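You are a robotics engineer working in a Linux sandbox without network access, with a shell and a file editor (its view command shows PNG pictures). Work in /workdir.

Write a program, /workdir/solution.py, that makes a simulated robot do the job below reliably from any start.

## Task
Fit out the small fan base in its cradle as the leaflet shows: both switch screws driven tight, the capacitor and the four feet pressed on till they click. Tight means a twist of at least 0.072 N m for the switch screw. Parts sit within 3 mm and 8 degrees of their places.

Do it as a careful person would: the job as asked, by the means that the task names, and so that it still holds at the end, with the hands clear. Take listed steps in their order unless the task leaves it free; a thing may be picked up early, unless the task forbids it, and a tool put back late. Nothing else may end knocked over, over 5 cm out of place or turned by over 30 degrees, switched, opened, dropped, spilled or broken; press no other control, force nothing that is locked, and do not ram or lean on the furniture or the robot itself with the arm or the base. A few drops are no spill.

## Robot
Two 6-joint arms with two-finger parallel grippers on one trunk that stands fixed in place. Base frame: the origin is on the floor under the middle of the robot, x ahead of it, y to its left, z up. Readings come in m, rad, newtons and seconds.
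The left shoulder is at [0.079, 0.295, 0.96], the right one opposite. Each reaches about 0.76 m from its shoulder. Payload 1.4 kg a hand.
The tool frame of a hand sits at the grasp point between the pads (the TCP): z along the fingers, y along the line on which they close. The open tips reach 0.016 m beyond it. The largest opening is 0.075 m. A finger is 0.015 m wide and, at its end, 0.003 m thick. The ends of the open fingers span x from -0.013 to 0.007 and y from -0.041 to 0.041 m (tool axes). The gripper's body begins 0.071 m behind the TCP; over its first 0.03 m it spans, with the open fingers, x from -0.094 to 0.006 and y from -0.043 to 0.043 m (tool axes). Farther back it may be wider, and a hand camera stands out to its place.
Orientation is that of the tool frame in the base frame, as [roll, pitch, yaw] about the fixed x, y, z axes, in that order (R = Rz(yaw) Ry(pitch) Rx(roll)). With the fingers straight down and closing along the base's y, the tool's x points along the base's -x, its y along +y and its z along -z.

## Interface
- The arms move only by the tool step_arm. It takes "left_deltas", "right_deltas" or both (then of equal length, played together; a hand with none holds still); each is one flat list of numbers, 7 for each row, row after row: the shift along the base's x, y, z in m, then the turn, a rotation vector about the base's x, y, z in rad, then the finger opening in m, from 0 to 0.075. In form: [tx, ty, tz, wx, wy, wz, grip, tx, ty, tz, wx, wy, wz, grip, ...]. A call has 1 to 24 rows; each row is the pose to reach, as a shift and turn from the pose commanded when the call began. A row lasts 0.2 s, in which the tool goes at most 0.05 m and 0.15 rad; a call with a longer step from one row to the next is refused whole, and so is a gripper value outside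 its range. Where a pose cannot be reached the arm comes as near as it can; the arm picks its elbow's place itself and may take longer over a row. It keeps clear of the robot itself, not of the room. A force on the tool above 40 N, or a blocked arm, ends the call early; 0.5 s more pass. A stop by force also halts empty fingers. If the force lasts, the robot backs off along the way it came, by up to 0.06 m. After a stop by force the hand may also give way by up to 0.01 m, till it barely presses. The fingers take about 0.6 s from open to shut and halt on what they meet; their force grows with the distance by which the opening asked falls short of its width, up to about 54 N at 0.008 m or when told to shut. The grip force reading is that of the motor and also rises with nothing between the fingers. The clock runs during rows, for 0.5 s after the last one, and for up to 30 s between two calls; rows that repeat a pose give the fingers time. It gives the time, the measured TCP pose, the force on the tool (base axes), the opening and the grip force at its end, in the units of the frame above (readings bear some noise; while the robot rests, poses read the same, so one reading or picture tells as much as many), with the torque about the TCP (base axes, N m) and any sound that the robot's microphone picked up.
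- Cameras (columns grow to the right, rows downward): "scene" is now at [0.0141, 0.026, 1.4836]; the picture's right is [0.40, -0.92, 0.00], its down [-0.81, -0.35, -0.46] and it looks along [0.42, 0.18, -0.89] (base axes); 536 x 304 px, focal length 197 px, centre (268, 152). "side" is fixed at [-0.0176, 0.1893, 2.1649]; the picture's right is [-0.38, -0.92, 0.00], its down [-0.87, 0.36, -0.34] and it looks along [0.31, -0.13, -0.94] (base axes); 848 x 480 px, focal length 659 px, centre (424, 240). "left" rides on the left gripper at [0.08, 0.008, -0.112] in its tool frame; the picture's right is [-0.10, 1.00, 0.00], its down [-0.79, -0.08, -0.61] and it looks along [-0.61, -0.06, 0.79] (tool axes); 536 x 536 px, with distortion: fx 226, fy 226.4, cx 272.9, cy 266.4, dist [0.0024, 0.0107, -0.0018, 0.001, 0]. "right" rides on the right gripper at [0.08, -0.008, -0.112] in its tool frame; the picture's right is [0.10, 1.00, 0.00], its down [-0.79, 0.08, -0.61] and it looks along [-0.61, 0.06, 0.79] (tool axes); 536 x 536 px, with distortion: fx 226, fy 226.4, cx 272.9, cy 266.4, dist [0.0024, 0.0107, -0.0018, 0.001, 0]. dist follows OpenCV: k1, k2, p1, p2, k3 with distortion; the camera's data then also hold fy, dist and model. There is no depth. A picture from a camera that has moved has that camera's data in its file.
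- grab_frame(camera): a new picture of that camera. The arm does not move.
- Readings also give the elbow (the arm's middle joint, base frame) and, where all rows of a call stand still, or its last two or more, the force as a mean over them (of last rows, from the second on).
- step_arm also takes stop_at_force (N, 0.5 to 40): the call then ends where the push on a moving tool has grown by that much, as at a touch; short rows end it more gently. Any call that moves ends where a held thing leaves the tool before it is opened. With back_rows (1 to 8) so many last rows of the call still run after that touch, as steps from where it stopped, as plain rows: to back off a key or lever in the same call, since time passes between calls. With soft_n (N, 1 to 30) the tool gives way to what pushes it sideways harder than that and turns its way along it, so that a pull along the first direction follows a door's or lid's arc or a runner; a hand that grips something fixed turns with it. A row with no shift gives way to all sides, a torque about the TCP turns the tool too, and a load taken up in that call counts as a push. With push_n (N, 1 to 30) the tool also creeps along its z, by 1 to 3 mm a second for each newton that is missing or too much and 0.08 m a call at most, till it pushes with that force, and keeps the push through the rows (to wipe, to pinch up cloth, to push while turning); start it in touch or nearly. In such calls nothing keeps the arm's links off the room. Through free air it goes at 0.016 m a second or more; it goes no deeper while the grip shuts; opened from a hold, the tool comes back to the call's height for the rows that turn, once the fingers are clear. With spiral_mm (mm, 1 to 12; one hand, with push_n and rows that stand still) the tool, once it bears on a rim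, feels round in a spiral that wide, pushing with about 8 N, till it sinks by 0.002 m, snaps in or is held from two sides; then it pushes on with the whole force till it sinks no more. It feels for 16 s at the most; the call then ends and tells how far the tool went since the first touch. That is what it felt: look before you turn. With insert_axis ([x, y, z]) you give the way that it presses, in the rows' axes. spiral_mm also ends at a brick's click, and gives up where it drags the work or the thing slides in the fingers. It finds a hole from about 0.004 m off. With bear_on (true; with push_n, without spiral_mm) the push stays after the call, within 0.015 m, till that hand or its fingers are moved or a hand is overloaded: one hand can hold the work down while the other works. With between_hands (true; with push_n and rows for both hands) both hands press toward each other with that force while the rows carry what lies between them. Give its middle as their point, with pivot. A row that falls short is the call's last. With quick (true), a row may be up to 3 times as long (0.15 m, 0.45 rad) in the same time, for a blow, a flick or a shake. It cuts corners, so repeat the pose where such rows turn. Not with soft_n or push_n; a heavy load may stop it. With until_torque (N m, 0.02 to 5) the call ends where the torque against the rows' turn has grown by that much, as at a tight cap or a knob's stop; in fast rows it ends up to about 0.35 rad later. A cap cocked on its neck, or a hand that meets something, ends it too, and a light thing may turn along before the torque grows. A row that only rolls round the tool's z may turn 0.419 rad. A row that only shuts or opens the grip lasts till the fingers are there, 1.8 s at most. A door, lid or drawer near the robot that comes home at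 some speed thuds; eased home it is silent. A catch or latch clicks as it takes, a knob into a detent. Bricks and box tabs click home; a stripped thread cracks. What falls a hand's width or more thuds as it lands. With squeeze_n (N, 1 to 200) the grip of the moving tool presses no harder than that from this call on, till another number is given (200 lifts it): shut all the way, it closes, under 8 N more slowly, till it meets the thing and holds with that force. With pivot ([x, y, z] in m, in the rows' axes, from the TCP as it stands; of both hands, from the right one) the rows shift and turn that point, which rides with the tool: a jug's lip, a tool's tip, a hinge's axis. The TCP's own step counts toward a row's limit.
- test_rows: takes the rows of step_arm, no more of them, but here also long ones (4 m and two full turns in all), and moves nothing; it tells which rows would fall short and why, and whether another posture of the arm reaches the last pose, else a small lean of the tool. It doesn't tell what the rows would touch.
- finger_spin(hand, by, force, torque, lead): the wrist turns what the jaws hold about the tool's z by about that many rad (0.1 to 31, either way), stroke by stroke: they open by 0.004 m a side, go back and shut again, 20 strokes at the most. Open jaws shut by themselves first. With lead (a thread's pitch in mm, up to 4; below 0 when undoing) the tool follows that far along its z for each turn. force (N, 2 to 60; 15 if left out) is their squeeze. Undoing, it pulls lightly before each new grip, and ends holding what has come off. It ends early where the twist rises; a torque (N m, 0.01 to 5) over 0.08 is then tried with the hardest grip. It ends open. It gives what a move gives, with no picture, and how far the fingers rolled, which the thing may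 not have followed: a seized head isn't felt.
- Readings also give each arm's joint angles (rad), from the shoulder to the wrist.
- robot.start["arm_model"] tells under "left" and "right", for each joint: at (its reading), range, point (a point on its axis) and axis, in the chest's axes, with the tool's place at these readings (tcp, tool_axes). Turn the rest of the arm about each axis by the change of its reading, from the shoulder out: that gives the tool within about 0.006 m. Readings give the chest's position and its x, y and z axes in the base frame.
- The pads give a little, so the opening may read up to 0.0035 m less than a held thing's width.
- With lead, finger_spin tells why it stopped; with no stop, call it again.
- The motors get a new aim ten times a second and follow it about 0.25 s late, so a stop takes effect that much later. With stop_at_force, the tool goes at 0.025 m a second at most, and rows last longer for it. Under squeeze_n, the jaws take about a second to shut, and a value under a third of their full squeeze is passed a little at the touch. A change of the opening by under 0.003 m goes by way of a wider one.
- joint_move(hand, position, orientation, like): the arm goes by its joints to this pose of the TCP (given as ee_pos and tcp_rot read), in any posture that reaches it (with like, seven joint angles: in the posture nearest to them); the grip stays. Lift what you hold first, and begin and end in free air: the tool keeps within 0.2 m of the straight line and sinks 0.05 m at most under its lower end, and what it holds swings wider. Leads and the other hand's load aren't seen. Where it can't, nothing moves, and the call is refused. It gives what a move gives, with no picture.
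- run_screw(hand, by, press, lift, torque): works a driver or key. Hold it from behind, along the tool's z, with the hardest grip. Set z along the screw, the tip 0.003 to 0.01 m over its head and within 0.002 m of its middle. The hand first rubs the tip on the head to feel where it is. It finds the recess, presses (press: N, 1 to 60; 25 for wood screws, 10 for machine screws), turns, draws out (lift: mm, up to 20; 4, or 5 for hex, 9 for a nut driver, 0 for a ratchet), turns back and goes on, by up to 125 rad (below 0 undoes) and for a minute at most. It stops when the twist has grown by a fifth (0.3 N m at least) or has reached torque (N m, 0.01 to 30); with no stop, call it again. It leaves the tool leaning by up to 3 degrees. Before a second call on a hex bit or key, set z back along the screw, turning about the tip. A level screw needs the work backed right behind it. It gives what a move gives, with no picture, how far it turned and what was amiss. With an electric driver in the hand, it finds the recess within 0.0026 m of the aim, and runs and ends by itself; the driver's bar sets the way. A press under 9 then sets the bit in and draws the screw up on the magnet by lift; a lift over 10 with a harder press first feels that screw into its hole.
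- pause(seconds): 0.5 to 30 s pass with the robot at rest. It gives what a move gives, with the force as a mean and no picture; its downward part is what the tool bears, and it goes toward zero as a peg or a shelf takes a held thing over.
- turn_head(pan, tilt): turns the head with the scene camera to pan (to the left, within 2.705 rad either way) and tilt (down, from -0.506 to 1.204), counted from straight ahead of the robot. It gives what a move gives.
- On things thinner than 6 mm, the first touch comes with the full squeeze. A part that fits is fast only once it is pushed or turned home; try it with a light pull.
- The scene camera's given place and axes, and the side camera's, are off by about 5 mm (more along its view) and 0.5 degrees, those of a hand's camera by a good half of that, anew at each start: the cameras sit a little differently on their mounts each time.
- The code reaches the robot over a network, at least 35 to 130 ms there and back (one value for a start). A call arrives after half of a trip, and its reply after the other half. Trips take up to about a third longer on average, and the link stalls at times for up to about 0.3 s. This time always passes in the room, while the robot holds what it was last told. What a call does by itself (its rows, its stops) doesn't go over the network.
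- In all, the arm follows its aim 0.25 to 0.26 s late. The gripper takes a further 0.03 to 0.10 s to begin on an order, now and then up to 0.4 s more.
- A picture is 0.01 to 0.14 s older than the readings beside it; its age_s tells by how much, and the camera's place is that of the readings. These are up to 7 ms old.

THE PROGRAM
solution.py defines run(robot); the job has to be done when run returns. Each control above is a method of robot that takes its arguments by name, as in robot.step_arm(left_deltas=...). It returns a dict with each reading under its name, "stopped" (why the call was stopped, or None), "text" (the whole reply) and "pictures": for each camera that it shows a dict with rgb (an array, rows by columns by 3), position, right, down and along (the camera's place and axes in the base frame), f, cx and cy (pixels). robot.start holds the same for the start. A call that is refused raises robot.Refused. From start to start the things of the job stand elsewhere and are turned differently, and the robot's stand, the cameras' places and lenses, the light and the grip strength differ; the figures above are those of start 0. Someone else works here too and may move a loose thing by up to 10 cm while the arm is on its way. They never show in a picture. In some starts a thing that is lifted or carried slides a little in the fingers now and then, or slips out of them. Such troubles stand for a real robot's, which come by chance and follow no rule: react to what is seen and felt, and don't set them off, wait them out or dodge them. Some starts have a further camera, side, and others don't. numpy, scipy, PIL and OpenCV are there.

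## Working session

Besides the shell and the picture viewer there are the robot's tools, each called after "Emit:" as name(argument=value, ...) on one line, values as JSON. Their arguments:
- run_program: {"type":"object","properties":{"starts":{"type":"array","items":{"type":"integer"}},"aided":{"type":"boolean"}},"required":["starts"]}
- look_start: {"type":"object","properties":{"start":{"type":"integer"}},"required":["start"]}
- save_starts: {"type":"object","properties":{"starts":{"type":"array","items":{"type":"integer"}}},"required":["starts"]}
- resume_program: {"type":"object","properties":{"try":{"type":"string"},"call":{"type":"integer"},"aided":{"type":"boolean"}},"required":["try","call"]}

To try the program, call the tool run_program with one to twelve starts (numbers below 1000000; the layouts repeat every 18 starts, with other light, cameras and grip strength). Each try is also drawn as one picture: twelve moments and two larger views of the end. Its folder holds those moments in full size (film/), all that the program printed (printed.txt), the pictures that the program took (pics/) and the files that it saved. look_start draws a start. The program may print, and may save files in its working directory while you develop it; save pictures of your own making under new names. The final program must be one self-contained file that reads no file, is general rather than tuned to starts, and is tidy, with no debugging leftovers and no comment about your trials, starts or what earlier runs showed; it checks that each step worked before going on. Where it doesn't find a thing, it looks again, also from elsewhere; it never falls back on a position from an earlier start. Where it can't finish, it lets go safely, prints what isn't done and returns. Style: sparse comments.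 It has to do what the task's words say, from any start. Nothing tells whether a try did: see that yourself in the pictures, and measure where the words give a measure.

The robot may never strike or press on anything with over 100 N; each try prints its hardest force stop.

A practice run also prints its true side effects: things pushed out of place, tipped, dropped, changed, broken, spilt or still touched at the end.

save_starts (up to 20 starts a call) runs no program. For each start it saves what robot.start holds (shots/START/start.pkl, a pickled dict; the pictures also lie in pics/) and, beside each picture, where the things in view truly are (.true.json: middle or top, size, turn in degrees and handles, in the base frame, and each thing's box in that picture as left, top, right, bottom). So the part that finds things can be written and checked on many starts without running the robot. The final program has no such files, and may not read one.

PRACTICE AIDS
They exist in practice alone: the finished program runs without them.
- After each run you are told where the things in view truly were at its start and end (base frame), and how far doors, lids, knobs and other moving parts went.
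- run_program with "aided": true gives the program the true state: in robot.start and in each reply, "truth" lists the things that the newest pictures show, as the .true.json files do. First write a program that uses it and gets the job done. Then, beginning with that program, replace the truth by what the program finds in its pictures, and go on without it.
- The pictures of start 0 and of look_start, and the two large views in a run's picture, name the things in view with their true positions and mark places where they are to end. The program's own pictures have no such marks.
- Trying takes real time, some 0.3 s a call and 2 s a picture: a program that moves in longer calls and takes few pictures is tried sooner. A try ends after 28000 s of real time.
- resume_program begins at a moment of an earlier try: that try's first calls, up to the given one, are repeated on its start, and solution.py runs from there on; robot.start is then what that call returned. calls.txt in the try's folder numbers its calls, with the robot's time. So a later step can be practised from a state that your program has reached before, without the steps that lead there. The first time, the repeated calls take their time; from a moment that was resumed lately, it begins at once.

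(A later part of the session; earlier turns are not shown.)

```bash
cd /workdir; cat src/find.py
```

```text
# ---------------------------------------------------------------- finding the parts

COMPASS = np.array([[math.cos(a), math.sin(a)] for a in np.arange(16) * math.pi / 8])
FAMILY = {GREY: (GREY, BENCH), RED: (RED,), YELLOW: (YELLOW,), BLUE: (BLUE,), GREEN: (GREEN, MAT), WOOD: (WOOD,)}
BENCH_TOP = np.array([(x, y, 0) for x in np.arange(-0.18, 0.14, 0.008) for y in np.arange(-0.32, 0.32, 0.008)])
USUALLY_AT = {'plate': (0, 0.3, 0), 'driver': (0.1, -0.3, 0)}


def paint(view, mask, shape, T, value=1):
    M = inv(view.T) @ T
    for corners in shape.corners:
        X = apply(M, corners)
        if shape is LEAFLET:
            X = (X + (X[:, None] - X) * np.linspace(0, 1, 30)[:, None, None, None]).reshape(-1, 3)
            X = X[abs(X[:, :2]).max(1) < 1.5 * X[:, 2]]
        X = X[X[:, 2] > 0.005]
        if len(X) > 2:
            cv2.fillConvexPoly(mask, cv2.convexHull(np.round(view.pixels(X) * 8).astype(np.int32)), value, shift=3)
    return mask


def grown(mask, by):
    return cv2.dilate(mask.astype(np.uint8), cv2.getStructuringElement(cv2.MORPH_ELLIPSE, (2 * by + 1,) * 2)) > 0


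def sort_colours(bench, view):
    """Gives the view a colour name for each pixel, its shade against the bench, and a mask of what stands out."""
    top = apply(bench.base, BENCH_TOP)
    top = top[view.inside(view.project(top)) & (apply(inv(view.T), top)[:, 2] > 0.02)]
    L = np.log(view.img + 6)
    hue = np.stack([L[..., 0] - L[..., 1], L[..., 2] - L[..., 1]], -1)
    arm, (x, y) = view.arm, np.round(view.project(top[~view.hidden(top)])).astype(int).T
    bare = hue[y, x][(L[y, x, 1] > 3.8) & (np.linalg.norm(hue[y, x] - arm.tint, axis=1) < arm.tint_doubt)]
    if len(bare) > 60:
        arm.tint, arm.tint_doubt = np.median(bare, 0), 0.1
    tint = arm.tint
    view.colour = np.array([cdist(row - tint, HUES, 'sqeuclidean').argmin(1) for row in hue], np.uint8)
    light, plain = L[::4, ::4, 1], (view.colour[::4, ::4] == BENCH) & (L[::4, ::4, 1] > 3.6)
    weight = plain
    for _ in range(2):
        share = cv2.GaussianBlur(weight.astype(np.float32), (0, 0), 7)
        level = (cv2.GaussianBlur(light * weight, (0, 0), 7) + 5e-3) / (share + 1e-3)
        weight = plain & (abs(light - level) < 0.2)
    view.shade = (L[..., 1] - cv2.resize(level, L.shape[1::-1])).astype(np.float16)
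    view.odd = (view.colour != BENCH) | (view.shade < -0.6) | (view.shade > 0.22)


class Blob:
    def __init__(self, view, pixels, unsure):
        reach = pixels @ COMPASS.T
        ends = pixels[reach.argmax(0)]
        self.reach, self.middle = reach.max(0) + 0.4, pixels.mean(0)
        self.sure = ~unsure[ends[:, 1], ends[:, 0]]
        self.shade = float(np.median(view.shade[pixels[:, 1], pixels[:, 0]]))


def blobs(view, colour, hidden):
    mask = view.odd & np.isin(view.colour, FAMILY[colour]) & ~hidden
    others = view.odd & ~mask & ~hidden & (cv2.erode(view.odd.astype(np.uint8), np.ones((5, 5))) > 0)
    strong = np.isin(view.colour, (RED, YELLOW, BLUE, TEAL, GREEN, WOOD)) & others
    strong = cv2.morphologyEx(strong.astype(np.uint8), cv2.MORPH_OPEN, np.ones((4, 4)))
    if colour == GREY:
        mask &= ~grown(strong & (view.colour != WOOD), 2)
    unsure = grown(hidden, 2) | (grown(strong, 3) if colour == GREY else False) | (grown(others, 2) if colour == WOOD else False)
    unsure[:3], unsure[-3:], unsure[:, :3], unsure[:, -3:] = True, True, True, True
    solid = cv2.morphologyEx(mask.astype(np.uint8), cv2.MORPH_CLOSE, np.ones((3, 3)))
    if colour != GREY:
        solid = cv2.morphologyEx(solid, cv2.MORPH_OPEN, np.ones((3, 3)))
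    count, names, stats, _ = cv2.connectedComponentsWithStats(solid)
    for k in np.nonzero(stats[1:, 4] > 14)[0] + 1:
        x, y, w, h = stats[k, :4]
        yield Blob(view, np.argwhere(names[y:y + h, x:x + w] == k)[:, ::-1] + (x, y), unsure)


def guesses(view, blob, kind, floor):
    """Ways the part could lie to cover the blob, as (misfit, rest, pose), the best first."""
    out = []
    if blob.sure.sum() < 9:
        return out
    for index, rest in enumerate(kind.rests):
        yaws = kind.yaws(rest, math.pi / 12)
        turned_ = np.array([flat(0, 0, floor, a) @ rest for a in yaws])
        pts = kind.blob @ turned_[:, :3, :3].transpose(0, 2, 1) + turned_[:, None, :3, 3]
        level = (pts[0, :, 2].max() + pts[0, :, 2].min()) / 2
        middle, weight = np.tile(blob.middle, (len(yaws), 1)), blob.sure + 0.02
        solver = np.linalg.pinv(COMPASS * weight[:, None]) * weight
        for turn in range(3):
            at = view.on_level(middle, level) * (1, 1, 0)
            uv = view.project((pts + at[:, None]).reshape(-1, 3)).reshape(len(yaws), -1, 2)
            reach = (uv @ COMPASS.T).max(1)
            step = (blob.reach - reach) @ solver.T
            left = blob.reach - reach - step @ COMPASS.T
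            left -= np.clip(np.average(left, 1, weight), -0.5, 0.5 if kind.colour == GREY else 1.2)[:, None]
            size = (reach[:, :8] + reach[:, 8:]).mean(1)
            misfit = np.sqrt(np.mean(np.where(blob.sure, left, np.maximum(left, 0)) ** 2, 1) * 16 / blob.sure.sum()) / (size + 10)
            middle = middle + step
            if misfit.min() > 0.2:
                break
        at = view.on_level(middle, level) * (1, 1, 0)
        dips = np.nonzero((misfit <= np.roll(misfit, 1)) & (misfit <= np.roll(misfit, -1)) & (misfit < 0.085))[0]
        out += [(misfit[k], index, shifted(turned_[k], at[k])) for k in dips]
    return sorted(out, key=lambda g: g[0] + 0.012 * (g[1] > 0))


def lying(kind, T, slack=0.004, spin=0.2, sink=0.0):
    """The stiffness of a pose on the bench, for fit_edges."""
    R = np.kron(np.eye(2), T[:3, :3])
    height, lean = kind.give
    stiff = R.T @ np.diag(1 / np.square([slack, slack, max(height * MM, sink), lean, lean, spin])) @ R
    stiff[5, 5] += 1e6 * kind.round
    return stiff


@functools.lru_cache(None)
def screw_facets():
    """Small patches of the screw's surface: their places, and their normals scaled by their areas."""
    line, ring = np.array([(0, 0), *SCREW_PROFILE, (16, 0)]) * (MM, MM / 2), np.c_[disc(2, n=40), np.zeros(40)]
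    pts, normals = [], []
    for a, b in zip(line, line[1:]):
        n = math.ceil(math.dist(a, b) / 0.0005)
        for z, r in a + np.outer(np.arange(n) + 0.5, b - a) / n:
            pts.append(ring * r + EZ * z)
            normals.append((ring * (b - a)[0] - EZ * (b - a)[1]) / n * r * math.pi / 20)
    return np.vstack(pts), np.vstack(normals)


class Glint:
    """A screw mirrors its ground, except on the faces that mirror the room: these show as a greyer patch round the place."""

    def __init__(self, view, at, within):
        self.view, self.scale = view, view.f[0] / max(0.05, apply(inv(view.T), at)[2])
        self.size = 2 * int((within + 0.011) * self.scale) + 1
        self.corner = np.round(view.project(at)[0]) - self.size // 2
        uv = np.indices((self.size,) * 2)[::-1].transpose(1, 2, 0) + self.corner
        L, ground = np.log(view.colours(uv) + 6), HUES[TEAL if at[2] > TABLE + 0.035 else BENCH]
        hue, way = L[..., ::2] - L[..., 1:2] - view.arm.tint - ground, HUES[GREY] - ground
        grey = hue @ way / (way @ way)
        grey -= np.median(grey[abs(grey) < 0.6]) if (abs(grey) < 0.6).any() else 0
        width = int(0.013 * self.scale) | 1
        broad = cv2.morphologyEx(cv2.GaussianBlur(np.float32(grey), (0, 0), 1), cv2.MORPH_OPEN, cv2.getStructuringElement(cv2.MORPH_ELLIPSE, (width, width)))
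        grey -= np.maximum(0, cv2.dilate(broad, np.ones((3, 3))))
        hands = paint(view, np.zeros(view.rgb.shape[:2], np.uint8), *view.hiders[0][:2])
        unknown = grown(broad > 0.35, 1) | grown(cv2.remap(hands, *np.float32(uv.transpose(2, 0, 1)), cv2.INTER_NEAREST), 2) | (abs(hue @ unit(way[::-1] * (1, -1))) > 0.3)
        uv = uv.reshape(-1, 2)
        unknown |= (view.hidden(view.on_level(uv, at[2])) | ~view.inside(uv)).reshape(grey.shape)
        self.known, self.grey = np.float32(~unknown), np.float32(grey.clip(0, 1) * ~unknown)
        self.field = np.float32(np.clip(grey / 0.65, 0, 1) - 0.45) * self.known

    def template(self, T):
        eye, (pts, normals) = apply(inv(T), self.view.T[:3, 3]), screw_facets()
        ray = unit(KINDS['screw'].middle - eye)
        facing = -normals @ ray
        ok = facing > 0
        ok[ok] = ~SCREW.blocks(pts[ok], eye, -0.0003)
        rise = (ray + 2 * normals * (facing / np.sum(normals ** 2, 1))[:, None]) @ T[2, :3]
        shine = np.maximum(np.clip(0.5 + 2 * rise, 0, 1), 0.6 * (pts[:, 2] < 0.0118))
        uv, half = self.view.project(apply(T, np.vstack([KINDS['screw'].middle, pts[ok]]))), int(0.011 * self.scale)
        picture = np.histogram2d(*(uv[1:] - uv[0]).T[::-1], [np.arange(-half - 0.5, half + 1)] * 2, weights=(shine * facing)[ok])[0]
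        return cv2.GaussianBlur(np.float32(picture * self.scale ** 2), (0, 0), 0.7), uv[0] - self.corner

    def slide(self, picture, template):
        return cv2.filter2D(picture, -1, template, borderType=cv2.BORDER_CONSTANT) / (0.001 * self.scale) ** 2

    def likeness(self, T):
        """How much of the patch a screw within some 2 mm of T accounts for, however brightly it shines."""
        template, centre = self.template(T)
        template = cv2.GaussianBlur(template, (0, 0), 0.8)
        away = np.sum((np.indices(self.grey.shape)[::-1].transpose(1, 2, 0) - centre) ** 2, 2) / (0.002 * self.scale) ** 2
        return np.max(self.slide(self.grey, template) ** 2 / (self.slide(self.known + 0.05, template ** 2) + 1e-6) - 0.6 * away)

    def match(self, T, doubt):
        """Slide the screw over the patch; doubt: how far it may be from T along x, y and z. The share tells how well it is filled."""
        template, centre = self.template(T)
        at = apply(T, KINDS['screw'].middle)
        J = (self.view.project(at + np.eye(3) * MM) - self.view.project(at)).T / MM * doubt
        moves = (np.indices(self.field.shape)[::-1].transpose(1, 2, 0) - centre) @ np.linalg.pinv(J).T
        match = self.slide(self.field, template)
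        score = match - 0.6 * np.sum(moves ** 2, 2)
        best = np.unravel_index(score.argmax(), score.shape)
        weight = np.exp((score - score[best]) / 0.7)
        area = self.slide(self.known, template)[best]
        return Fit(shifted(T, np.average(moves, (0, 1), weight[..., None] * np.ones(3)) * doubt), None, 0.2 + 2 * match[best] / (area + 3), area, score[best])


def screw_ways(views, at):
    """The ways a screw near the point may lie, as (score up to 100, rest, pose), by the closest pictures together; the best first."""
    views = [v for v in views if v.inside(v.project(at))[0] and apply(inv(v.T), at)[2] > 0.05 and not v.hidden(at[None])[0]] or views
    glints = [Glint(view, at, 0.012) for view in sorted(views, key=lambda v: math.dist(v.T[:3, 3], at))[:4]]
    floor, ways = TABLE + FLOOR * MM * (at[2] > TABLE + 0.035), []
    for rest, yaw in [(0, 0), (2, 0)] + [(1, k * math.pi / 12) for k in range(24)]:
        fit = glints[0].match(flat(at[0], at[1], floor, yaw) @ KINDS['screw'].rests[rest], (0.004, 0.004, 0.0003))
        ways.append((sum(glint.likeness(fit.T) for glint in glints), rest, fit.T))
    best = max(1, *(way[0] for way in ways))
    return sorted(((100 * score / best - (0, 3, 16)[rest], rest, T) for score, rest, T in ways), key=lambda way: -way[0])


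def lead(ways, T):
    """By how much the ways in which the screw points as at T are ahead of the others."""
    alike = np.array([way[2][:3, 2] @ T[:3, 2] > 0.8 for way in ways])
    scores = np.array([way[0] for way in ways])
    return scores[alike].max(initial=-99) - scores[~alike].max()


class Sighting(Thing):
    def __init__(self, name, rest, fit, score, view):
        super().__init__(name, fit.T, rest)
        self.share, self.score, self.view, self.middle = fit.share, score, view, self.at
        self.weight = 1 / np.linalg.norm(self.middle - view.T[:3, 3]) ** 2

    def matches(self, other, within):
        return self.name == other.name and (self.rest == other.rest or self.name == 'screw') and math.dist(self.middle, other.middle) < within


def sightings(view, names, hidden, where, floor=TABLE):
    """The parts of these names that the picture may show at places which pass the test where."""
    out = []
    for colour in {KINDS[name].colour for name in names}:
        for blob in blobs(view, colour, hidden):
            if view.rays(blob.middle)[0, 2] > -0.15 or not where(view.on_level(blob.middle, floor + 0.012)[0]):
                continue
            options = [(misfit + 0.012 * (rest > 0), name, rest, T) for name in names
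                       if KINDS[name].colour == colour and KINDS[name].off_shade(blob.shade) < 0.35
                       for misfit, rest, T in guesses(view, blob, KINDS[name], floor)[:3]]
            options.sort(key=lambda o: o[0])
            for misfit, name, rest, T in options[:4]:
                if misfit < options[0][0] + 0.03:
                    kind = KINDS[name]
                    reaches = (8, 6, 4, 3, 2, 1.5) if kind.shape.ball[3] > 0.04 else (3, 2, 1.5, 1.5)
                    fit = fit_edges(kind.shape, T, [view], lying(kind, T), reaches)
                    score = fit.share - 7 * misfit - kind.off_shade(blob.shade) - 0.015 * (~blob.sure).sum()
                    out.append(Sighting(name, rest, fit, score, view))
                    out[-1].dbg = (fit.share, misfit, blob.shade, blob.sure.sum())
    return out


def plate_sightings(view, base, hidden):
    """The plate is too large to show as a whole blob: its outline is slid over the picture as seen from above."""
    kind, step, size = KINDS['plate'], 0.004, (140, 270)
    pts = apply(base, np.indices((*size, 1)).reshape(3, -1).T * step + (-0.3, -0.54, 0.013))
    X = apply(inv(view.T), pts)
    uv = view.pixels(X)
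    ok = view.inside(uv) & (X[:, 2] > 0.02) & (np.linalg.norm(X, axis=1) < 0.6)
    x, y = np.round(uv[ok]).astype(int).T
    field = np.zeros(len(pts), np.float32)
    field[ok] = np.where((view.colour[y, x] == GREY) & (view.shade[y, x] < -0.1), 1, -1) * ~hidden[y, x]
    if (field > 0).sum() < 800:
        return []
    cells, best = (np.indices((69, 69, 1)).reshape(3, -1).T - (34, 34, 0)) * step, (1.15, None)
    for yaw in np.radians(np.arange(0, 180, 6)):
        d = kind.shape.depth(cells @ rot(EZ * yaw) + EZ * 0.001)
        inner, ring = d < 0, (d > 0.002) & (d < 0.014)
        match = cv2.filter2D(field.reshape(size), -1, (inner / inner.sum() - ring / ring.sum()).reshape(69, 69), borderType=cv2.BORDER_CONSTANT)
        if match.max() > best[0]:
            best = match.max(), flat(*(pts[match.argmax()] - EZ * 0.003), yaw_of(base) + yaw)
    if best[1] is None:
        return []
    fit = fit_edges(kind.shape, best[1], [view], lying(kind, best[1]), (8, 6, 5, 4, 3, 2, 1.5, 1.5))
    return [Sighting('plate', 0, fit, fit.share * best[0] / 1.7, view)]


def outline_sightings(bench, view, name, around, again=True):
    """Slide the part's outline over the picture round a place, which also finds it where it touches something else."""
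< truncated lines 265-266 >
...shape.ball[3] > 0.08 or 'block' in name or not view.inside(view.project(around))[0]:
        return []
    hidden = screened(bench, view)
    if name == 'screw':
        glint = Glint(view, around, 0.04)
        starts = [flat(*around[:2], TABLE, k * math.pi / 4) @ kind.rests[k > 0] for k in range(9)]
        fit = max((glint.match(T, (0.03, 0.03, 0.0003)) for T in starts), key=lambda fit: fit.score)
        at = apply(fit.T, kind.middle)
        (u, v), (x, y, _) = view.project(at)[0].round().astype(int).clip(0, len(hidden) - 1), apply(inv(bench.base), at)
        return [Sighting(name, 0, fit, min(0.6, fit.score / 30), view)] if -0.243 < x < 0.151 and (y > -0.375 or bench.things) and not hidden[v, u] else []
    above = copy.copy(view)
    above.T, above.dist, above.c, above.f = pose(DOWN, view.T[:3, 3]), np.zeros(5), 0, np.full(2, (view.T[2, 3] - around[2]) / 0.0015)
    above.c = size // 2 - above.project(around)[0]
    pts = above.on_level(np.indices((size, size)).reshape(2, -1).T[:, ::-1], around[2])
    uv, options = np.float32(view.project(pts)).reshape(size, size, 2), []
    shadow = (view.colour == BENCH) & (view.shade < 0) & (kind.shade > -0.4)
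    own = np.isin(view.colour, FAMILY[kind.colour])
    field = cv2.remap(np.float32(np.select([hidden, shadow | ~view.odd, own], [0, -1, 1], -0.3)), uv, None, cv2.INTER_LINEAR)
    for index, rest in enumerate(kind.rests):
        for yaw in kind.yaws(rest, math.pi / 12):
            T = flat(*around[:2], TABLE, yaw) @ rest
            inner = paint(above, np.zeros((size, size), np.uint8), kind.shape, T) > 0
            ring = grown(inner, 4) & ~grown(inner, 1)
            match = cv2.filter2D(field, -1, inner / inner.sum() - 0.8 * ring / ring.sum(), borderType=cv2.BORDER_CONSTANT)
            options.append((match.max() - 0.03 * (index > 0), index, shifted(T, pts[match.argmax()] - around)))
    options.sort(key=lambda option: -option[0])
    if again and options[0][0] > 0.8:
        return outline_sightings(bench, view, name, options[0][2][:3, 3], False)
    out = []
    for match, index, T in options[:6]:
        if match > 0.9:
            fit = fit_edges(kind.shape, T, [view], lying(kind, T), (5, 4, 3, 2, 1.5, 1.5))
            out.append(Sighting(name, index, fit, fit.share - 0.25 - 0.3 * max(0, 1.5 - match), view))
            out[-1].dbg = (fit.share, match)
    return out


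def agree(seen, wanted, tipped):
    """Sort sightings into things, the best attested first. wanted: how many there are of each name; tipped: the odds of a block on its side."""
    wanted, found = dict(wanted), []
    seen = [s for s in seen if s.score > 0.2]
    while True:
        best = (0.0, None)
        for seed in seen:
            if wanted.get(seed.name, 0) > 0:
                near, votes = 0.006 + 0.1 * KINDS[seed.name].shape.ball[3], {}
                for s in seen:
                    if s.matches(seed, near):
                        votes[s.view] = max(votes.get(s.view, 0), (s.score - 0.2) ** 2 * s.weight * (1 if not s.rest else 0.75 if s.kind.round else tipped))
                merit = sum(votes.values()) + votes[seed.view] * seed.score
                best = (merit, seed) if merit > best[0] else best
        merit, seed = best
        if seed is None:
            return found
        seed.merit = merit
        found.append(seed)
        wanted[seed.name] -= 1
        back, shape = inv(seed.T), KINDS[seed.name].shape
        seen = [s for s in seen if shape.depth(apply(back, [s.at]))[0] > 0.006 or {s.name, seed.name} == {'driver', 'tool block'}]


class Clutter:
    """The space taken by whatever else stands on the bench, carved out of the pictures."""
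    STEP, LOW, CELLS = 0.005, np.array([-0.32, -0.56, 0.003]), (104, 200, 20)

    def __init__(self, base, views, things):
        self.back = inv(base)
        cells = (*self.CELLS[:2], 10)
        pts = apply(base, np.indices(cells).reshape(3, -1).T * self.STEP + self.LOW)
        empty, filled, low = np.zeros(len(pts), bool), np.zeros(len(pts), int), np.arange(len(pts))
        for view, known in views:
            X = apply(inv(view.T), pts[low])
            uv = view.pixels(X)
            ok = view.inside(uv) & (X[:, 2] > 0.02) & (np.linalg.norm(X, axis=1) < 0.5)
            x, y = np.round(uv[ok]).astype(int).T
            odd = cv2.morphologyEx((view.odd & (view.colour != MAT)).astype(np.uint8), cv2.MORPH_OPEN, np.ones((3, 3))) > 0
            empty[low[ok]] |= ~grown(odd | known, 2)[y, x]
            filled[low[ok]] += (odd & ~known)[y, x]
            low = low[~empty[low]]
        solid = ndimage.binary_opening(((filled > 1) & ~empty).reshape(cells), np.ones((2, 2, 1)))
        floor = pts[::cells[2]]
        taken = solid.any(2)
        for plate in (t for t in things if t.name == 'plate'):
            taken |= (plate.shape.depth(apply(inv(plate.T), floor) * (1, 1, 0)) < 0.01).reshape(taken.shape)
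        self.floor = ndimage.distance_transform_edt(~taken).astype(np.float32) * self.STEP
        # among the parts of the job, what is left over is shadow or lies flat
        own = ConvexHull(np.vstack([apply(base, CRADLE.hull)] + [apply(t.T, t.shape.hull) for t in things])[:, :2]).equations
        beyond = (floor[:, :2] @ own[:, :2].T + own[:, 2]).max(1).reshape(taken.shape)
        solid[beyond < 0.02] = False
        # farther out, things of the bench's own colour may stand unseen
        self.floor = np.minimum(self.floor, np.maximum(0.006, 0.015 - beyond))
        solid = np.pad(solid, ((0, 0), (0, 0), (0, self.CELLS[2] - cells[2])))
        solid[0, 0, 0] = True
        self.field = ndimage.distance_transform_edt(~solid).astype(np.float32) * self.STEP - 0.002

    def distance(self, pts):
        cell = (apply(self.back, pts) - self.LOW) / self.STEP
        return ndimage.map_coordinates(self.field, cell.T, order=1, mode='nearest') + np.maximum(cell[:, 2] - self.CELLS[2], 0) * self.STEP

    def bare(self, pts):
        """How far round the points the bench top is bare."""
        return ndimage.map_coordinates(self.floor, ((apply(self.back, pts) - self.LOW) / self.STEP).T[:2], order=1, mode='nearest')


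def screened(bench, view, wide=False, but=()):
    """The pixels in which the robot, the fixtures or the known things may stand."""
    if not hasattr(view, 'odd'):
        sort_colours(bench, view)
    hands, rest, leaflet = np.zeros((3,) + view.odd.shape, np.uint8)
    paint(view, hands, hand_shape(round(view.gap / MM)), view.tool)
    paint(view, hands, hand_shape(round(view.beside[1] / MM)), view.beside[0])
    if view.load is not None:
        paint(view, hands, view.arm.load.shape, view.load)
    for shape, T in bench.solids():
        if shape not in (LEAFLET, *but):
            paint(view, rest, shape, T)
    paint(view, leaflet, LEAFLET, bench.base @ pose(None, -EX * 0.006))
    leaflet = grown(leaflet, 2) & ~np.isin(view.colour, (YELLOW, WOOD, BENCH))
    return grown(hands, 4) | leaflet | (grown(rest, 3) if wide else grown(rest & view.odd, 1))


def floor_sightings(bench, view, name):
    """What has fallen into the base stands out against its teal floor."""
    inner, blank = copy.copy(view), np.zeros((2,) + view.odd.shape, np.uint8)
    inner.odd, inner.shade = view.colour != TEAL, np.full(view.odd.shape, KINDS[name].shade)
    inner.colour = np.select([~inner.odd, (view.colour == MAT) & (KINDS[name].colour == GREY)], [BENCH, GREY], view.colour.astype(int))
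    hidden = screened(bench, inner, but=(BASE, CRADLE)) | grown(paint(view, blank[0], HOLES, bench.base), 1)
    hidden |= paint(view, blank[1], INSIDE, bench.base) == 0
    return sightings(inner, [name], hidden, lambda p: beyond_wall(apply(inv(bench.base), p)) < 0, TABLE + FLOOR * MM)


def study(bench, view, names):
    def on_bench(p):
        x, y, _ = apply(inv(bench.base), p)
        return -0.35 < x < 0.3 and -0.55 < y < 0.45 and np.linalg.norm(p - view.T[:3, 3]) < 0.55

    bench.dress(view)
    view.hiders += [(BASE, bench.base, 0), (CRADLE, bench.base, 0)]
    hidden, small = screened(bench, view), [name for name in names if name != 'plate']
    seen = sightings(view, small, hidden, on_bench)
    seen += plate_sightings(view, bench.base, hidden) if 'plate' in names else []
    seen += floor_sightings(bench, view, small[0]) if bench.things and small else []
    vars(view).pop('img', None)
    return seen


def glance(bench, target, distance, **how):
    """A picture of the point by the nearer hand."""
    for arm in sorted(bench.arms, key=lambda a: np.linalg.norm(target - a.root)):
        bench.park(arm.partner)
        view = bench.look_at(arm, target, distance, **how)
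        if view is not None:
            return view
    return None


def search(bench, wanted, views, near=None):
    """Find the wanted things: in the pictures at hand, by a closer look at what is in doubt, and by looking round."""
    seen, slid = [], set()

    def likely(sightings):
        """The parts of other jobs lie farther out."""
        return [s for s in sightings for x, y, _ in [apply(inv(bench.base), s.at)]
                if -0.27 < x < 0.19 and -0.42 < y < 0.34 or near is not None and math.dist(s.at[:2], near[:2]) < 0.13]

    def stock():
        found = [s for s in agree(seen, wanted, tipped) if s.merit > 0.15]
        return found, [name for name in wanted if sum(s.name == name for s in found) < wanted[name] and 'block' not in name]

    def slide(view, name):
        around = near if view.target is None else view.target
        fresh = (view, name) not in slid and around is not None
        slid.add((view, name))
        return likely(outline_sightings(bench, view, name, around)) if fresh else []

    seen += likely(s for view in views for s in study(bench, view, list(wanted)))
    spots = [(-0.16, y, 0) for y in (0, -0.25, 0.25)] + [(0.115, y, 0) for y in (0.05, -0.05, 0.15, -0.15, -0.3)] + [(0, 0.3, 0), (0, -0.3, 0)]
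    spots, checked, tipped = list(apply(bench.base, spots)), [], 0.6 if bench.things else 0.15
    if near is not None:
        spots = [np.r_[near[:2] + 0.09 * d, TABLE] for d in [np.zeros(2), *COMPASS[2::4]]] + spots
    for _ in range(28):
        seen += [s for view, name in itertools.product(views, stock()[1]) for s in slide(view, name)]
        found, missing = stock()
        if not bench.things and any(s.name == 'driver' and s.merit > 1 for s in found):
            bench.sighted, bench.ceiling = [(s.shape, s.T) for s in found], TABLE + 0.045
        looks = [sum(math.dist(s.at, p) < 0.02 for p in checked) for s in found]
        odd = [s.rest > 0 and s.name != 'screw' for s in found]
        doubtful = [(s, n) for s, n, o in zip(found, looks, odd) if n < (s.merit < 12 and o) + (s.merit < 5 or o) and 'block' not in s.name]
        say('search', [(s.name, s.rest, round(float(s.merit), 1)) for s in found if s.merit < 9 or s.rest], 'missing', missing)
        if doubtful:
            s, n = doubtful[0]
            checked.append(s.at)
            view = glance(bench, s.at, 0.13 + 1.6 * s.shape.ball[3], show=s.skin, spin=1.1 if n else None)
        elif missing and spots:
            k = min(range(len(spots)), key=lambda k: np.linalg.norm(spots[k] - apply(bench.base, USUALLY_AT[missing[0]]))) \
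                if missing[0] in USUALLY_AT and near is None else 0
            spot = spots.pop(k)
            spot = spot + EZ * (FLOOR * MM * (beyond_wall(apply(inv(bench.base), spot)) < 0) + 0.005)
            view = glance(bench, spot, 0.32 if 'plate' in missing else 0.22, show=spot + np.c_[COMPASS * 0.02, np.zeros(16)])
        else:
            break
        if view is not None:
            views.append(view)
            new = likely(study(bench, view, list(wanted)))
            if doubtful and not any(o.matches(s, 0.008 + 0.1 * s.shape.ball[3]) and o.score > 0.3 for o in new):
                new += slide(view, s.name)
                if not view.hidden(s.at[None])[0] and not any(o.matches(s, 0.008 + 0.1 * s.shape.ball[3]) and o.score > 0.3 for o in new):
                    for o in seen:
                        o.weight *= 0.01 if o.matches(s, 0.015) else 1
            seen += new
    found = stock()[0]
    for screw in (s for s in found if s.name == 'screw'):
        for spin in (1.2, -1.2, None):
            ways = screw_ways(views, screw.at)
            _, screw.rest, screw.T = ways[0]
            say('screw ways', screw.rest, 'score %.0f lead %.1f' % (ways[0][0], lead(ways, screw.T)), screw.T[:3, 2], tru('screw', screw.at))
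            if spin is None or lead(ways, screw.T) > 6:
                break
            view = glance(bench, screw.at, 0.14, show=screw.skin, spin=spin, slant=0.6)
            views += [view] * (view is not None)
    return found


def recover(bench, thing, near, views=()):
    """Find a thing again that is not where it was."""
    thing.T, thing.near = None, near
    found = search(bench, {thing.name: 1}, list(views), near)
    if not found:
        raise Missing('the %s is not to be found' % thing.name)
    thing.T, thing.rest = found[0].T, found[0].rest


def seek_lost(bench, seats):
    for thing in bench.things:
        if thing.T is None and thing.held is None and any(seat.name == thing.name for seat in seats):
            recover(bench, thing, thing.near)


def survey(bench):
    """Calibrate both arms on the base, and find every part."""
    views = []
    for arm in bench.arms:
        bench.park(arm)
    bench.find_base()
    for arm in bench.arms:
        own = []
        for spin, tilt, grip in ((0, 0.2, OPEN), (1.3, 0.2, 0.05), (-1.3, 0.2, 0.03), (0, 0.7, OPEN)):
            arm.grip = grip
            own.append(bench.look_at(arm, apply(bench.base, (0, 0, 0.06)), 0.24, spin=spin, tilt=tilt))
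        arm.grip = 0.02
        spots = [(-0.16, 0.22, 0.24), (-0.17, 0, 0.24), (0.12, 0.06, 0.24), (0.02, 0.28, 0.32), (0.12, -0.12, 0.24)] if arm.side > 0 else \
            [(-0.17, -0.12, 0.24), (-0.14, -0.32, 0.24), (0.11, -0.3, 0.28), (0.1, -0.14, 0.24)]
        for x, y, distance in spots:
            spot = apply(bench.base, (x, y, 0.005))
            own.append(bench.look_at(arm, spot, distance, show=spot + np.c_[COMPASS * 0.02, np.zeros(16)]))
        own = [view for view in own if view is not None]
        arm.measure_mount(own)
        for view in own:
            vars(view).pop('img', None)
        views += own
        bench.park(arm)
    for _ in range(3):
        bench.rig.improve()
    bench.learning = False
    for s in search(bench, {name: NUMBER.get(name, 1) for name in KINDS}, views):
        bench.things.append(Thing(s.name, s.T, s.rest))
    bench.clutter = Clutter(bench.base, [(view, screened(bench, view, True)) for view in views], bench.things)
    bench.sighted, bench.ceiling, bench.front = [], TABLE, min(apply(inv(bench.base), t.at)[0] for t in bench.things)
    for name in KINDS:
        bench.things += [Thing(name, None, 0) for _ in range(NUMBER.get(name, 1) - sum(t.name == name for t in bench.things))]
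```

```bash
cd /workdir; cat tmp/lg.sh; wc -l runs/035_start139/log.txt; grep -n -i -E "PATCH|survey|GIVEN|TROUBLE|MISHAP|rake|gather|Trouble|Missing" runs/035_start139/log.txt | cut -c1-200 | head -70
```

```text
#!/bin/bash
# batch start first last pattern
cut -c1-${W:-140} runs/$1_start$2/log.txt | awk -v a=$3 -v b=$4 '$1+0>=a && $1+0<=b' | grep -E "${5:-.}" | grep -v CHECKPOINT | sed -E 's/ base [0-9.]+//; s/  +/ /g; s/^([0-9]+) [0-9]+s/\1/; s/\[ /[/g; s/ \]/]/g'
1004 runs/035_start139/log.txt
1:45 91s search [('yellow key', 0, 6.5), ('capacitor', 0, 6.3), ('screw', 0, 5.6), ('driver', 0, 4.0), ('red key', 0, 3.1)] missing ['screw']
2:47 107s search [('yellow key', 0, 6.5), ('capacitor', 0, 6.3), ('screw', 0, 5.6), ('red key', 0, 3.1)] missing ['screw', 'driver']
3:50 118s search [('yellow key', 0, 8.8), ('capacitor', 0, 6.3), ('screw', 0, 5.6), ('screw', 0, 5.4)] missing ['driver']
4:54 129s search [('yellow key', 0, 8.9), ('screw', 0, 6.9), ('capacitor', 0, 6.3), ('screw', 0, 5.4)] missing ['driver']
5:56 132s search [('yellow key', 0, 8.9), ('screw', 0, 7.7), ('capacitor', 0, 6.3), ('screw', 0, 5.8)] missing ['driver']
6:58 135s search [('screw', 0, 7.7), ('screw', 0, 7.0), ('capacitor', 0, 6.3)] missing ['driver']
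7:62 149s search [('screw', 0, 7.7), ('capacitor', 0, 6.3)] missing ['driver']
8:65 159s search [('screw', 0, 7.7), ('capacitor', 0, 6.3)] missing ['driver']
9:69 172s search [('screw', 0, 7.7), ('capacitor', 0, 6.3)] missing ['driver']
10:71 175s search [('screw', 0, 7.7), ('capacitor', 0, 6.3)] missing ['driver']
11:74 187s search [('screw', 0, 7.7), ('capacitor', 0, 6.3)] missing ['driver']
12:76 191s search [('screw', 0, 7.7), ('capacitor', 0, 6.3)] missing ['driver']
13:78 194s search [('screw', 0, 7.7), ('capacitor', 0, 6.3)] missing ['driver']
16:78 194s CHECKPOINT survey
17:78 194s PATCH driver [ 155. -274.   71.] -93.0 1 had []
30:131 266s search [] missing ['yellow key']
31:133 272s search [('yellow key', 0, 5.8)] missing []
32:133 272s raked yellow key 0 [ 25.  155.4] [0.64 0.29 0.75] [([0.64, 0.296, 0.753], -105.0, 0)]
909:3744 3625s search [] missing ['weight']
910:3747 3631s search [('weight', 0, 5.2)] missing []
911:3747 3631s raked weight 0 [  87.3 -214.5] [ 0.69 -0.08  0.75] [([0.702, -0.074, 0.749], -36.0, 0)]
929:3801 3693s GIVEN UP
954:3901 3800s search [] missing ['driver']
955:3904 3810s search [] missing ['driver']
956:3906 3811s search [] missing ['driver']
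957:3908 3814s search [] missing ['driver']
958:3912 3826s search [] missing ['driver']
959:3916 3836s search [] missing ['driver']
960:3920 3847s search [] missing ['driver']
961:3922 3850s search [] missing ['driver']
962:3924 3854s search [] missing ['driver']
963:3926 3856s search [] missing ['driver']
964:3928 3859s search [] missing ['driver']
966:3928 3859s search [] missing ['driver']
967:3934 3872s search [] missing ['driver']
968:3936 3874s search [] missing ['driver']
969:3938 3876s search [] missing ['driver']
970:3942 3888s search [] missing ['driver']
971:3946 3899s search [] missing ['driver']
972:3950 3910s search [] missing ['driver']
973:3952 3912s search [] missing ['driver']
974:3954 3916s search [] missing ['driver']
975:3956 3919s search [] missing ['driver']
976:3958 3920s search [] missing ['driver']
978:3958 3920s search [] missing ['driver']
979:3963 3931s search [] missing ['driver']
980:3965 3933s search [] missing ['driver']
981:3967 3936s search [] missing ['driver']
982:3972 3949s search [('driver', 0, 5.5)] missing []
```

```bash
cd /workdir; W=150 tmp/lg.sh 035 139 78 420 | head -110; echo ...; W=150 tmp/lg.sh 035 139 2900 3100 | head -40
```

```text
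78 search [('screw', 0, 7.7), ('capacitor', 0, 6.3)] missing ['driver']
78 screw ways 0 score 100 lead 32.8 [0. 0. 1.] []
78 screw ways 0 score 100 lead 37.9 [0. 0. 1.] []
78 PATCH driver [155. -274. 71.] -93.0 1 had []
78 stroke yellow key left cost -7.4 [165.9 70. -180. 0. 0. 0. -73.8] ['weight', 'yellow key', 'screw']
80 confirm switch share 0.85 presence 0.98 [0.15 -0.4 -0.21]
90 take switch left q2 1.63 slack 24 room 9 off 1.0 n 3 [0.9 1.1 0.3 -1.9 -17.4 6.4] gap 27.2 of 27.3 share 0.80
92 gauge share 0.80 n 213 [0. -0.1 0.2 11.1 0.8 -13.4]
92 stroke yellow key left cost -7.4 [165.9 70. -180. 0. 0. 0. -73.8] ['weight', 'yellow key', 'screw']
118 over along -2 aside -0.5 z 3.5 [([0.713, 0.278, 0.753], -75.0, 0)] [([0.741, 0.273, 0.813], -175.0, 89)]
120 down along -1 aside -0.5 z -0.7 [([0.713, 0.278, 0.753], -75.0, 0)] [([0.74, 0.273, 0.809], -177.0, 89)]
122 draw along 17 aside 1.1 z 0.1 [([0.708, 0.279, 0.753], -78.0, 0)] [([0.721, 0.275, 0.809], -121.0, 90)]
124 draw along 36 aside -2.9 z -0.1 [([0.691, 0.285, 0.753], -89.0, 0)] [([0.704, 0.283, 0.809], -70.0, 90)]
126 draw along 52 aside 0.9 z -0.2 [([0.675, 0.288, 0.753], -105.0, 0)] [([0.687, 0.284, 0.809], -42.0, 90)]
128 draw along 70 aside 1.1 z -0.1 [([0.658, 0.291, 0.753], -105.0, 0)] [([0.669, 0.287, 0.809], -55.0, 90)]
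130 draw along 89 aside -0.2 z -0.0 [([0.64, 0.296, 0.753], -105.0, 0)] [([0.652, 0.293, 0.809], -56.0, 90)]
131 search [] missing ['yellow key']
133 search [('yellow key', 0, 5.8)] missing []
133 raked yellow key 0 [25. 155.4] [0.64 0.29 0.75] [([0.64, 0.296, 0.753], -105.0, 0)]
142 set down [-2. 3.4 0.4] [0.43 0.27 0.75] [([0.436, 0.274, 0.751], 90.0, 0)]
142 STEP 1
142 move red key left cost 2.0 tilt 18 None 0.0013333333333333333 
144 confirm red key share 0.72 presence 0.98 [-1. -1.9 1.2]
156 take red key left q2 1.20 slack 24 room 12 off 0.7 n 4 [1. -0.3 -0.5 -2.5 -3.3 0.2] gap 12.9 of 13.7 share 0.79
158 gauge share 0.74 n 72 [0.1 -0.1 0. 7.3 -8.4 -3.7]
176 aim 0.5 n 2 q2 0.64 [0.9 -0.2 15.1] aside [0. 0.]
178 dip [3.2 -6.2 -3.2] xyz [-0.2 0.3 7.1] TRUE [5, 5, 8] tilt 1
180 shaken [3.6 7.6 -2.9] xyz [0.5 0.1 7.2] TRUE [6, 4, 8] tilt 1
182 shaken [0.3 7.1 -3.3] xyz [0.5 0.2 7.] TRUE [6, 4, 8] tilt 1
184 shaken [-8.6 8.6 -5.4] xyz [0.5 0.4 6.7] TRUE [5, 5, 8] tilt 1
185 stuck [-8.5 8.8 -5.4] xyz [0.6 0.4 6.7] TRUE [5, 5, 8] tilt 1
201 aim 0.5 n 7 q2 0.62 [2.4 0.5 16.5] aside [0.16 0.75]
203 dip [-8.8 -4.9 -4.3] xyz [-0.6 0.6 9.8] TRUE [5, 5, 11] tilt 0
205 shaken [-10.7 1. -3.6] xyz [0.2 0.7 6.6] TRUE [5, 5, 8] tilt 0
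207 shaken [-12.3 4.2 -4.2] xyz [0.4 0.5 6.4] TRUE [5, 5, 7] tilt 1
209 shaken [-16.3 5.7 -3.3] xyz [0.5 0.5 6.2] TRUE [5, 5, 7] tilt 1
210 stuck [-16.1 5.5 -3.3] xyz [0.5 0.5 6.2] TRUE [5, 5, 7] tilt 1
228 aim 0.3 n 8 q2 0.66 [2.2 -0.9 16.] aside [-0.16 -0.75]
230 dip [-1.8 -1.4 -1.1] xyz [-0. 0.2 6.8] TRUE [5, 4, 8] tilt 1
232 shaken [-2.8 -1.1 -1.1] xyz [0. 0.2 6.7] TRUE [5, 4, 8] tilt 1
234 shaken [-7.2 1.7 -2.3] xyz [0.2 0.2 6.5] TRUE [5, 4, 8] tilt 0
236 shaken [-16.7 7.4 -3.7] xyz [0.5 0.3 6.] TRUE [5, 4, 7] tilt 1
237 stuck [-16.6 7.7 -3.7] xyz [0.5 0.3 6.] TRUE [5, 4, 7] tilt 1
255 aim 1.3 n 8 q2 0.61 [1.8 0.2 13.8] aside [-0.54 0.48]
257 dip [-12.1 -7.9 -2.7] xyz [-0. 0.2 6.] TRUE [5, 4, 7] tilt 0
259 shaken [-11.5 7.2 -2.3] xyz [0.7 0.2 6.3] TRUE [6, 4, 7] tilt 1
261 shaken [-17. 12.1 -5.7] xyz [0.8 0.2 6.1] TRUE [6, 4, 7] tilt 1
263 shaken [-19.1 13.6 -7.8] xyz [0.8 0.3 6.] TRUE [6, 4, 7] tilt 1
264 stuck [-18.8 13.6 -8.] xyz [0.8 0.3 6.] TRUE [6, 4, 7] tilt 1
274 aim 0.8 n 4 q2 0.65 [3. 1.4 15.] aside [0.6 1.5]
276 dip [-11.2 -3. 0.3] xyz [0.1 0.5 6.3] TRUE [5, 5, 7] tilt 0
278 shaken [-7.9 0.8 1.] xyz [0.4 0.1 6.4] TRUE [5, 5, 7] tilt 0
280 shaken [-7.9 -2. 1.3] xyz [0.4 0.1 6.3] TRUE [5, 5, 7] tilt 0
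282 shaken [-9.9 7.4 1.5] xyz [0.8 0.1 6.4] TRUE [6, 5, 7] tilt 0
283 stuck [-9.6 7.6 1.5] xyz [0.8 0.1 6.4] TRUE [6, 5, 7] tilt 0
285 winding
288 gauge share 0.76 n 71 [0.1 -0. 0. 0.2 -8.8 -3.7]
318 aim 1.8 n 8 q2 0.55 [4.5 -0.3 18.] aside [0. 0.]
320 dip [7.2 -23.4 -4.9] xyz [-0. 0.2 6.7] TRUE [6, 5, 8] tilt 1
322 shaken [4.8 -3.2 -9.4] xyz [0.6 0. 5.4] TRUE [6, 5, 9] tilt 1
324 shaken [2.6 -1.4 -11.1] xyz [0.6 0.1 5.5] TRUE [6, 5, 9] tilt 2
326 shaken [-0.8 3.8 -13.7] xyz [0.7 0.2 5.4] TRUE [6, 5, 9] tilt 2
327 stuck [-0.6 1.9 -14.] xyz [0.6 0.2 5.5] TRUE [6, 5, 9] tilt 2
335 aim 1.0 n 3 q2 0.81 [3.4 -0.7 16.] aside [0.53 -0.48]
337 dip [8.2 28.5 5.4] xyz [0.3 0.1 8.2] TRUE [5, 5, 9] tilt 2
339 shaken [-4.3 7.5 10.9] xyz [1.1 0.8 9.9] TRUE [7, 6, 11] tilt 1
341 shaken [-12.6 -1.6 7.9] xyz [-0.2 0.7 6.6] TRUE [6, 6, 8] tilt 0
343 shaken [-16.4 1.2 6.2] xyz [-0. 0.6 6.3] TRUE [6, 6, 7] tilt 0
344 stuck [-16.1 1.5 6.1] xyz [-0. 0.6 6.3] TRUE [6, 6, 7] tilt 0
354 aim 3.6 n 4 q2 0.60 [-0.5 1.1 9.5] aside [-0. 1.1]
358 aim 0.9 n 1 q2 0.62 [3.1 -1.6 17.3] aside [-0.6 -1.5]
360 dip [4.6 -6.7 -1.4] xyz [0.8 -1.9 10.8] TRUE [7, 4, 12] tilt 1
362 shaken [6.9 3.9 -1.1] xyz [1.3 -2.4 10.7] TRUE [7, 3, 12] tilt 1
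363 stuck [7. 3.6 -1.] xyz [1.3 -2.4 10.7] TRUE [7, 3, 12] tilt 1
381 aim 0.9 n 8 q2 0.60 [3. 2. 17.] aside [0.5 2.2]
383 dip [-10.5 -16.1 0.] xyz [-0.4 0.3 7.9] TRUE [6, 6, 7] tilt 1
385 shaken [-2.4 -2. 1.2] xyz [0.3 -0.2 8.4] TRUE [6, 6, 8] tilt 0
387 shaken [-2.8 -0.1 1.] xyz [0.4 -0.2 8.3] TRUE [7, 6, 8] tilt 0
389 shaken [-9.3 3.8 -1.] xyz [0.5 -0.1 8.1] TRUE [7, 6, 8] tilt 0
390 stuck [-9.1 3.6 -1.1] xyz [0.5 -0.1 8.1] TRUE [7, 6, 8] tilt 0
396 aim 1.0 n 2 q2 0.67 [2.7 0.5 14.7] aside [1.1 0.5]
398 dip [-1.3 -3.7 1.6] xyz [-0.3 0.2 8.7] TRUE [6, 6, 8] tilt 0
400 shaken [-0.7 -2.5 1.6] xyz [-0.2 0. 8.6] TRUE [6, 6, 8] tilt 0
402 shaken [-2.9 -3.5 0.9] xyz [-0.1 -0.1 8.4] TRUE [6, 6, 8] tilt 0
404 shaken [-11.8 -2.3 -1.1] xyz [-0.1 0.2 7.9] TRUE [6, 6, 8] tilt 0
405 stuck [-12. -2.5 -1.] xyz [-0.1 0.2 7.9] TRUE [6, 6, 8] tilt 0
...
2900 shaken [-6.9 6.1 -0.6] xyz [0.2 -0.1 6.8] TRUE [6, 5, 8] tilt 0
2902 shaken [-7.5 6.1 -0.2] xyz [0.2 -0.1 6.8] TRUE [6, 5, 7] tilt 0
2903 stuck [-7.3 6.3 -0.2] xyz [0.2 -0.1 6.7] TRUE [6, 5, 7] tilt 0
2921 aim 2.7 n 8 q2 0.57 [2.8 0.3 18.1] aside [1.1 0.5]
2923 dip [-1. -20. -2.1] xyz [-0.2 0.2 6.6] TRUE [5, 5, 7] tilt 1
2925 shaken [-1.1 -2.1 -7.9] xyz [0.5 -0.1 6.] TRUE [6, 5, 8] tilt 0
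2927 shaken [-2. 0.5 -8.3] xyz [0.5 -0.1 5.9] TRUE [6, 5, 8] tilt 1
2929 shaken [-3.4 3.9 -9.6] xyz [0.6 -0.1 5.8] TRUE [6, 5, 8] tilt 1
2930 stuck [-3.1 2.4 -9.7] xyz [0.6 -0.1 5.9] TRUE [6, 5, 8] tilt 1
2942 aim 0.2 n 5 q2 0.72 [1.7 -0.8 15.9] aside [-1.1 -0.5]
2944 dip [3.8 4.9 2.8] xyz [-0.3 -0.2 7.4] TRUE [5, 4, 8] tilt 0
2946 shaken [1.2 4.8 2.5] xyz [-0.2 -0.2 7.4] TRUE [5, 4, 8] tilt 0
2948 shaken [-4.6 4.1 2.] xyz [-0. -0.2 7.] TRUE [5, 4, 8] tilt 0
2950 shaken [-10. 5.1 0.9] xyz [-0. -0.1 6.7] TRUE [5, 4, 7] tilt 1
2951 stuck [-9.8 5.1 0.8] xyz [-0. -0.1 6.7] TRUE [5, 4, 7] tilt 1
2969 aim 3.0 n 8 q2 0.73 [0.5 -2.2 16.8] aside [-0.5 -2.3]
2982 set down [-1.2 0.1 -0.3] [0.44 0.12 0.75] [([0.451, 0.121, 0.753], 90.0, 0)]
2982 EXC the red key does not go in
2982 move red key left cost 2.0 tilt 18 None 0.0013333333333333333 
2986 confirm red key share 0.81 presence 0.97 [0.9 1.3 0.7]
3004 take red key left q2 1.74 slack 24 room 12 off 0.7 n 7 [-0.1 0.8 -0.4 -9.6 -19. 1.] gap 12.9 of 13.7 share 0.84
3006 gauge share 0.65 n 74 [0.1 0.1 0. -2.7 -5.5 -0.2]
3035 aim 1.8 n 8 q2 0.63 [2.4 -0.1 15.7] aside [0. 0.]
3037 dip [13.2 -8.7 -1.4] xyz [3.2 -0.7 10.7] TRUE [9, 4, 12] tilt 1
3039 shaken [16.4 12.9 -0.9] xyz [3.1 -0.8 10.5] TRUE [8, 4, 12] tilt 1
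3040 stuck [16.8 12.9 -1.2] xyz [3.1 -0.8 10.5] TRUE [8, 4, 12] tilt 1
3058 aim 3.8 n 8 q2 0.56 [5.4 0.4 21.3] aside [0.17 0.75]
3070 aim 0.9 n 5 q2 0.67 [1.3 -0.7 16.9] aside [-0.17 -0.75]
3072 dip [18. -9.5 1.7] xyz [-0.2 -0.4 9.7] TRUE [5, 4, 9] tilt 1
3074 shaken [4.6 -1.3 -5.2] xyz [0.5 -0.4 8.6] TRUE [6, 4, 8] tilt 1
3076 shaken [-8.1 5.4 -8.2] xyz [0.6 0.1 7.8] TRUE [6, 5, 8] tilt 1
3078 shaken [-11. 7.9 -8.9] xyz [0.6 0.1 7.9] TRUE [6, 5, 8] tilt 1
3079 stuck [-10.8 7.9 -9.] xyz [0.6 0.1 7.9] TRUE [6, 5, 8] tilt 1
3081 aim 0.8 n 0 q2 0.70 [1.3 0.1 16.2] aside [-0.54 0.48]
3083 dip [-8.6 2.4 -7.9] xyz [-0.2 0.1 8.5] TRUE [5, 5, 8] tilt 1
3085 shaken [-5.6 9.6 -7.1] xyz [0.2 -0.2 8.7] TRUE [6, 4, 8] tilt 1
3087 shaken [-6.7 8. -5.6] xyz [0.2 -0.3 8.5] TRUE [6, 4, 8] tilt 1
3089 shaken [-10.1 8.6 -5.] xyz [0.3 -0.3 8.3] TRUE [6, 4, 8] tilt 1
3090 stuck [-10.1 8.9 -5.] xyz [0.3 -0.3 8.3] TRUE [6, 4, 8] tilt 1
```

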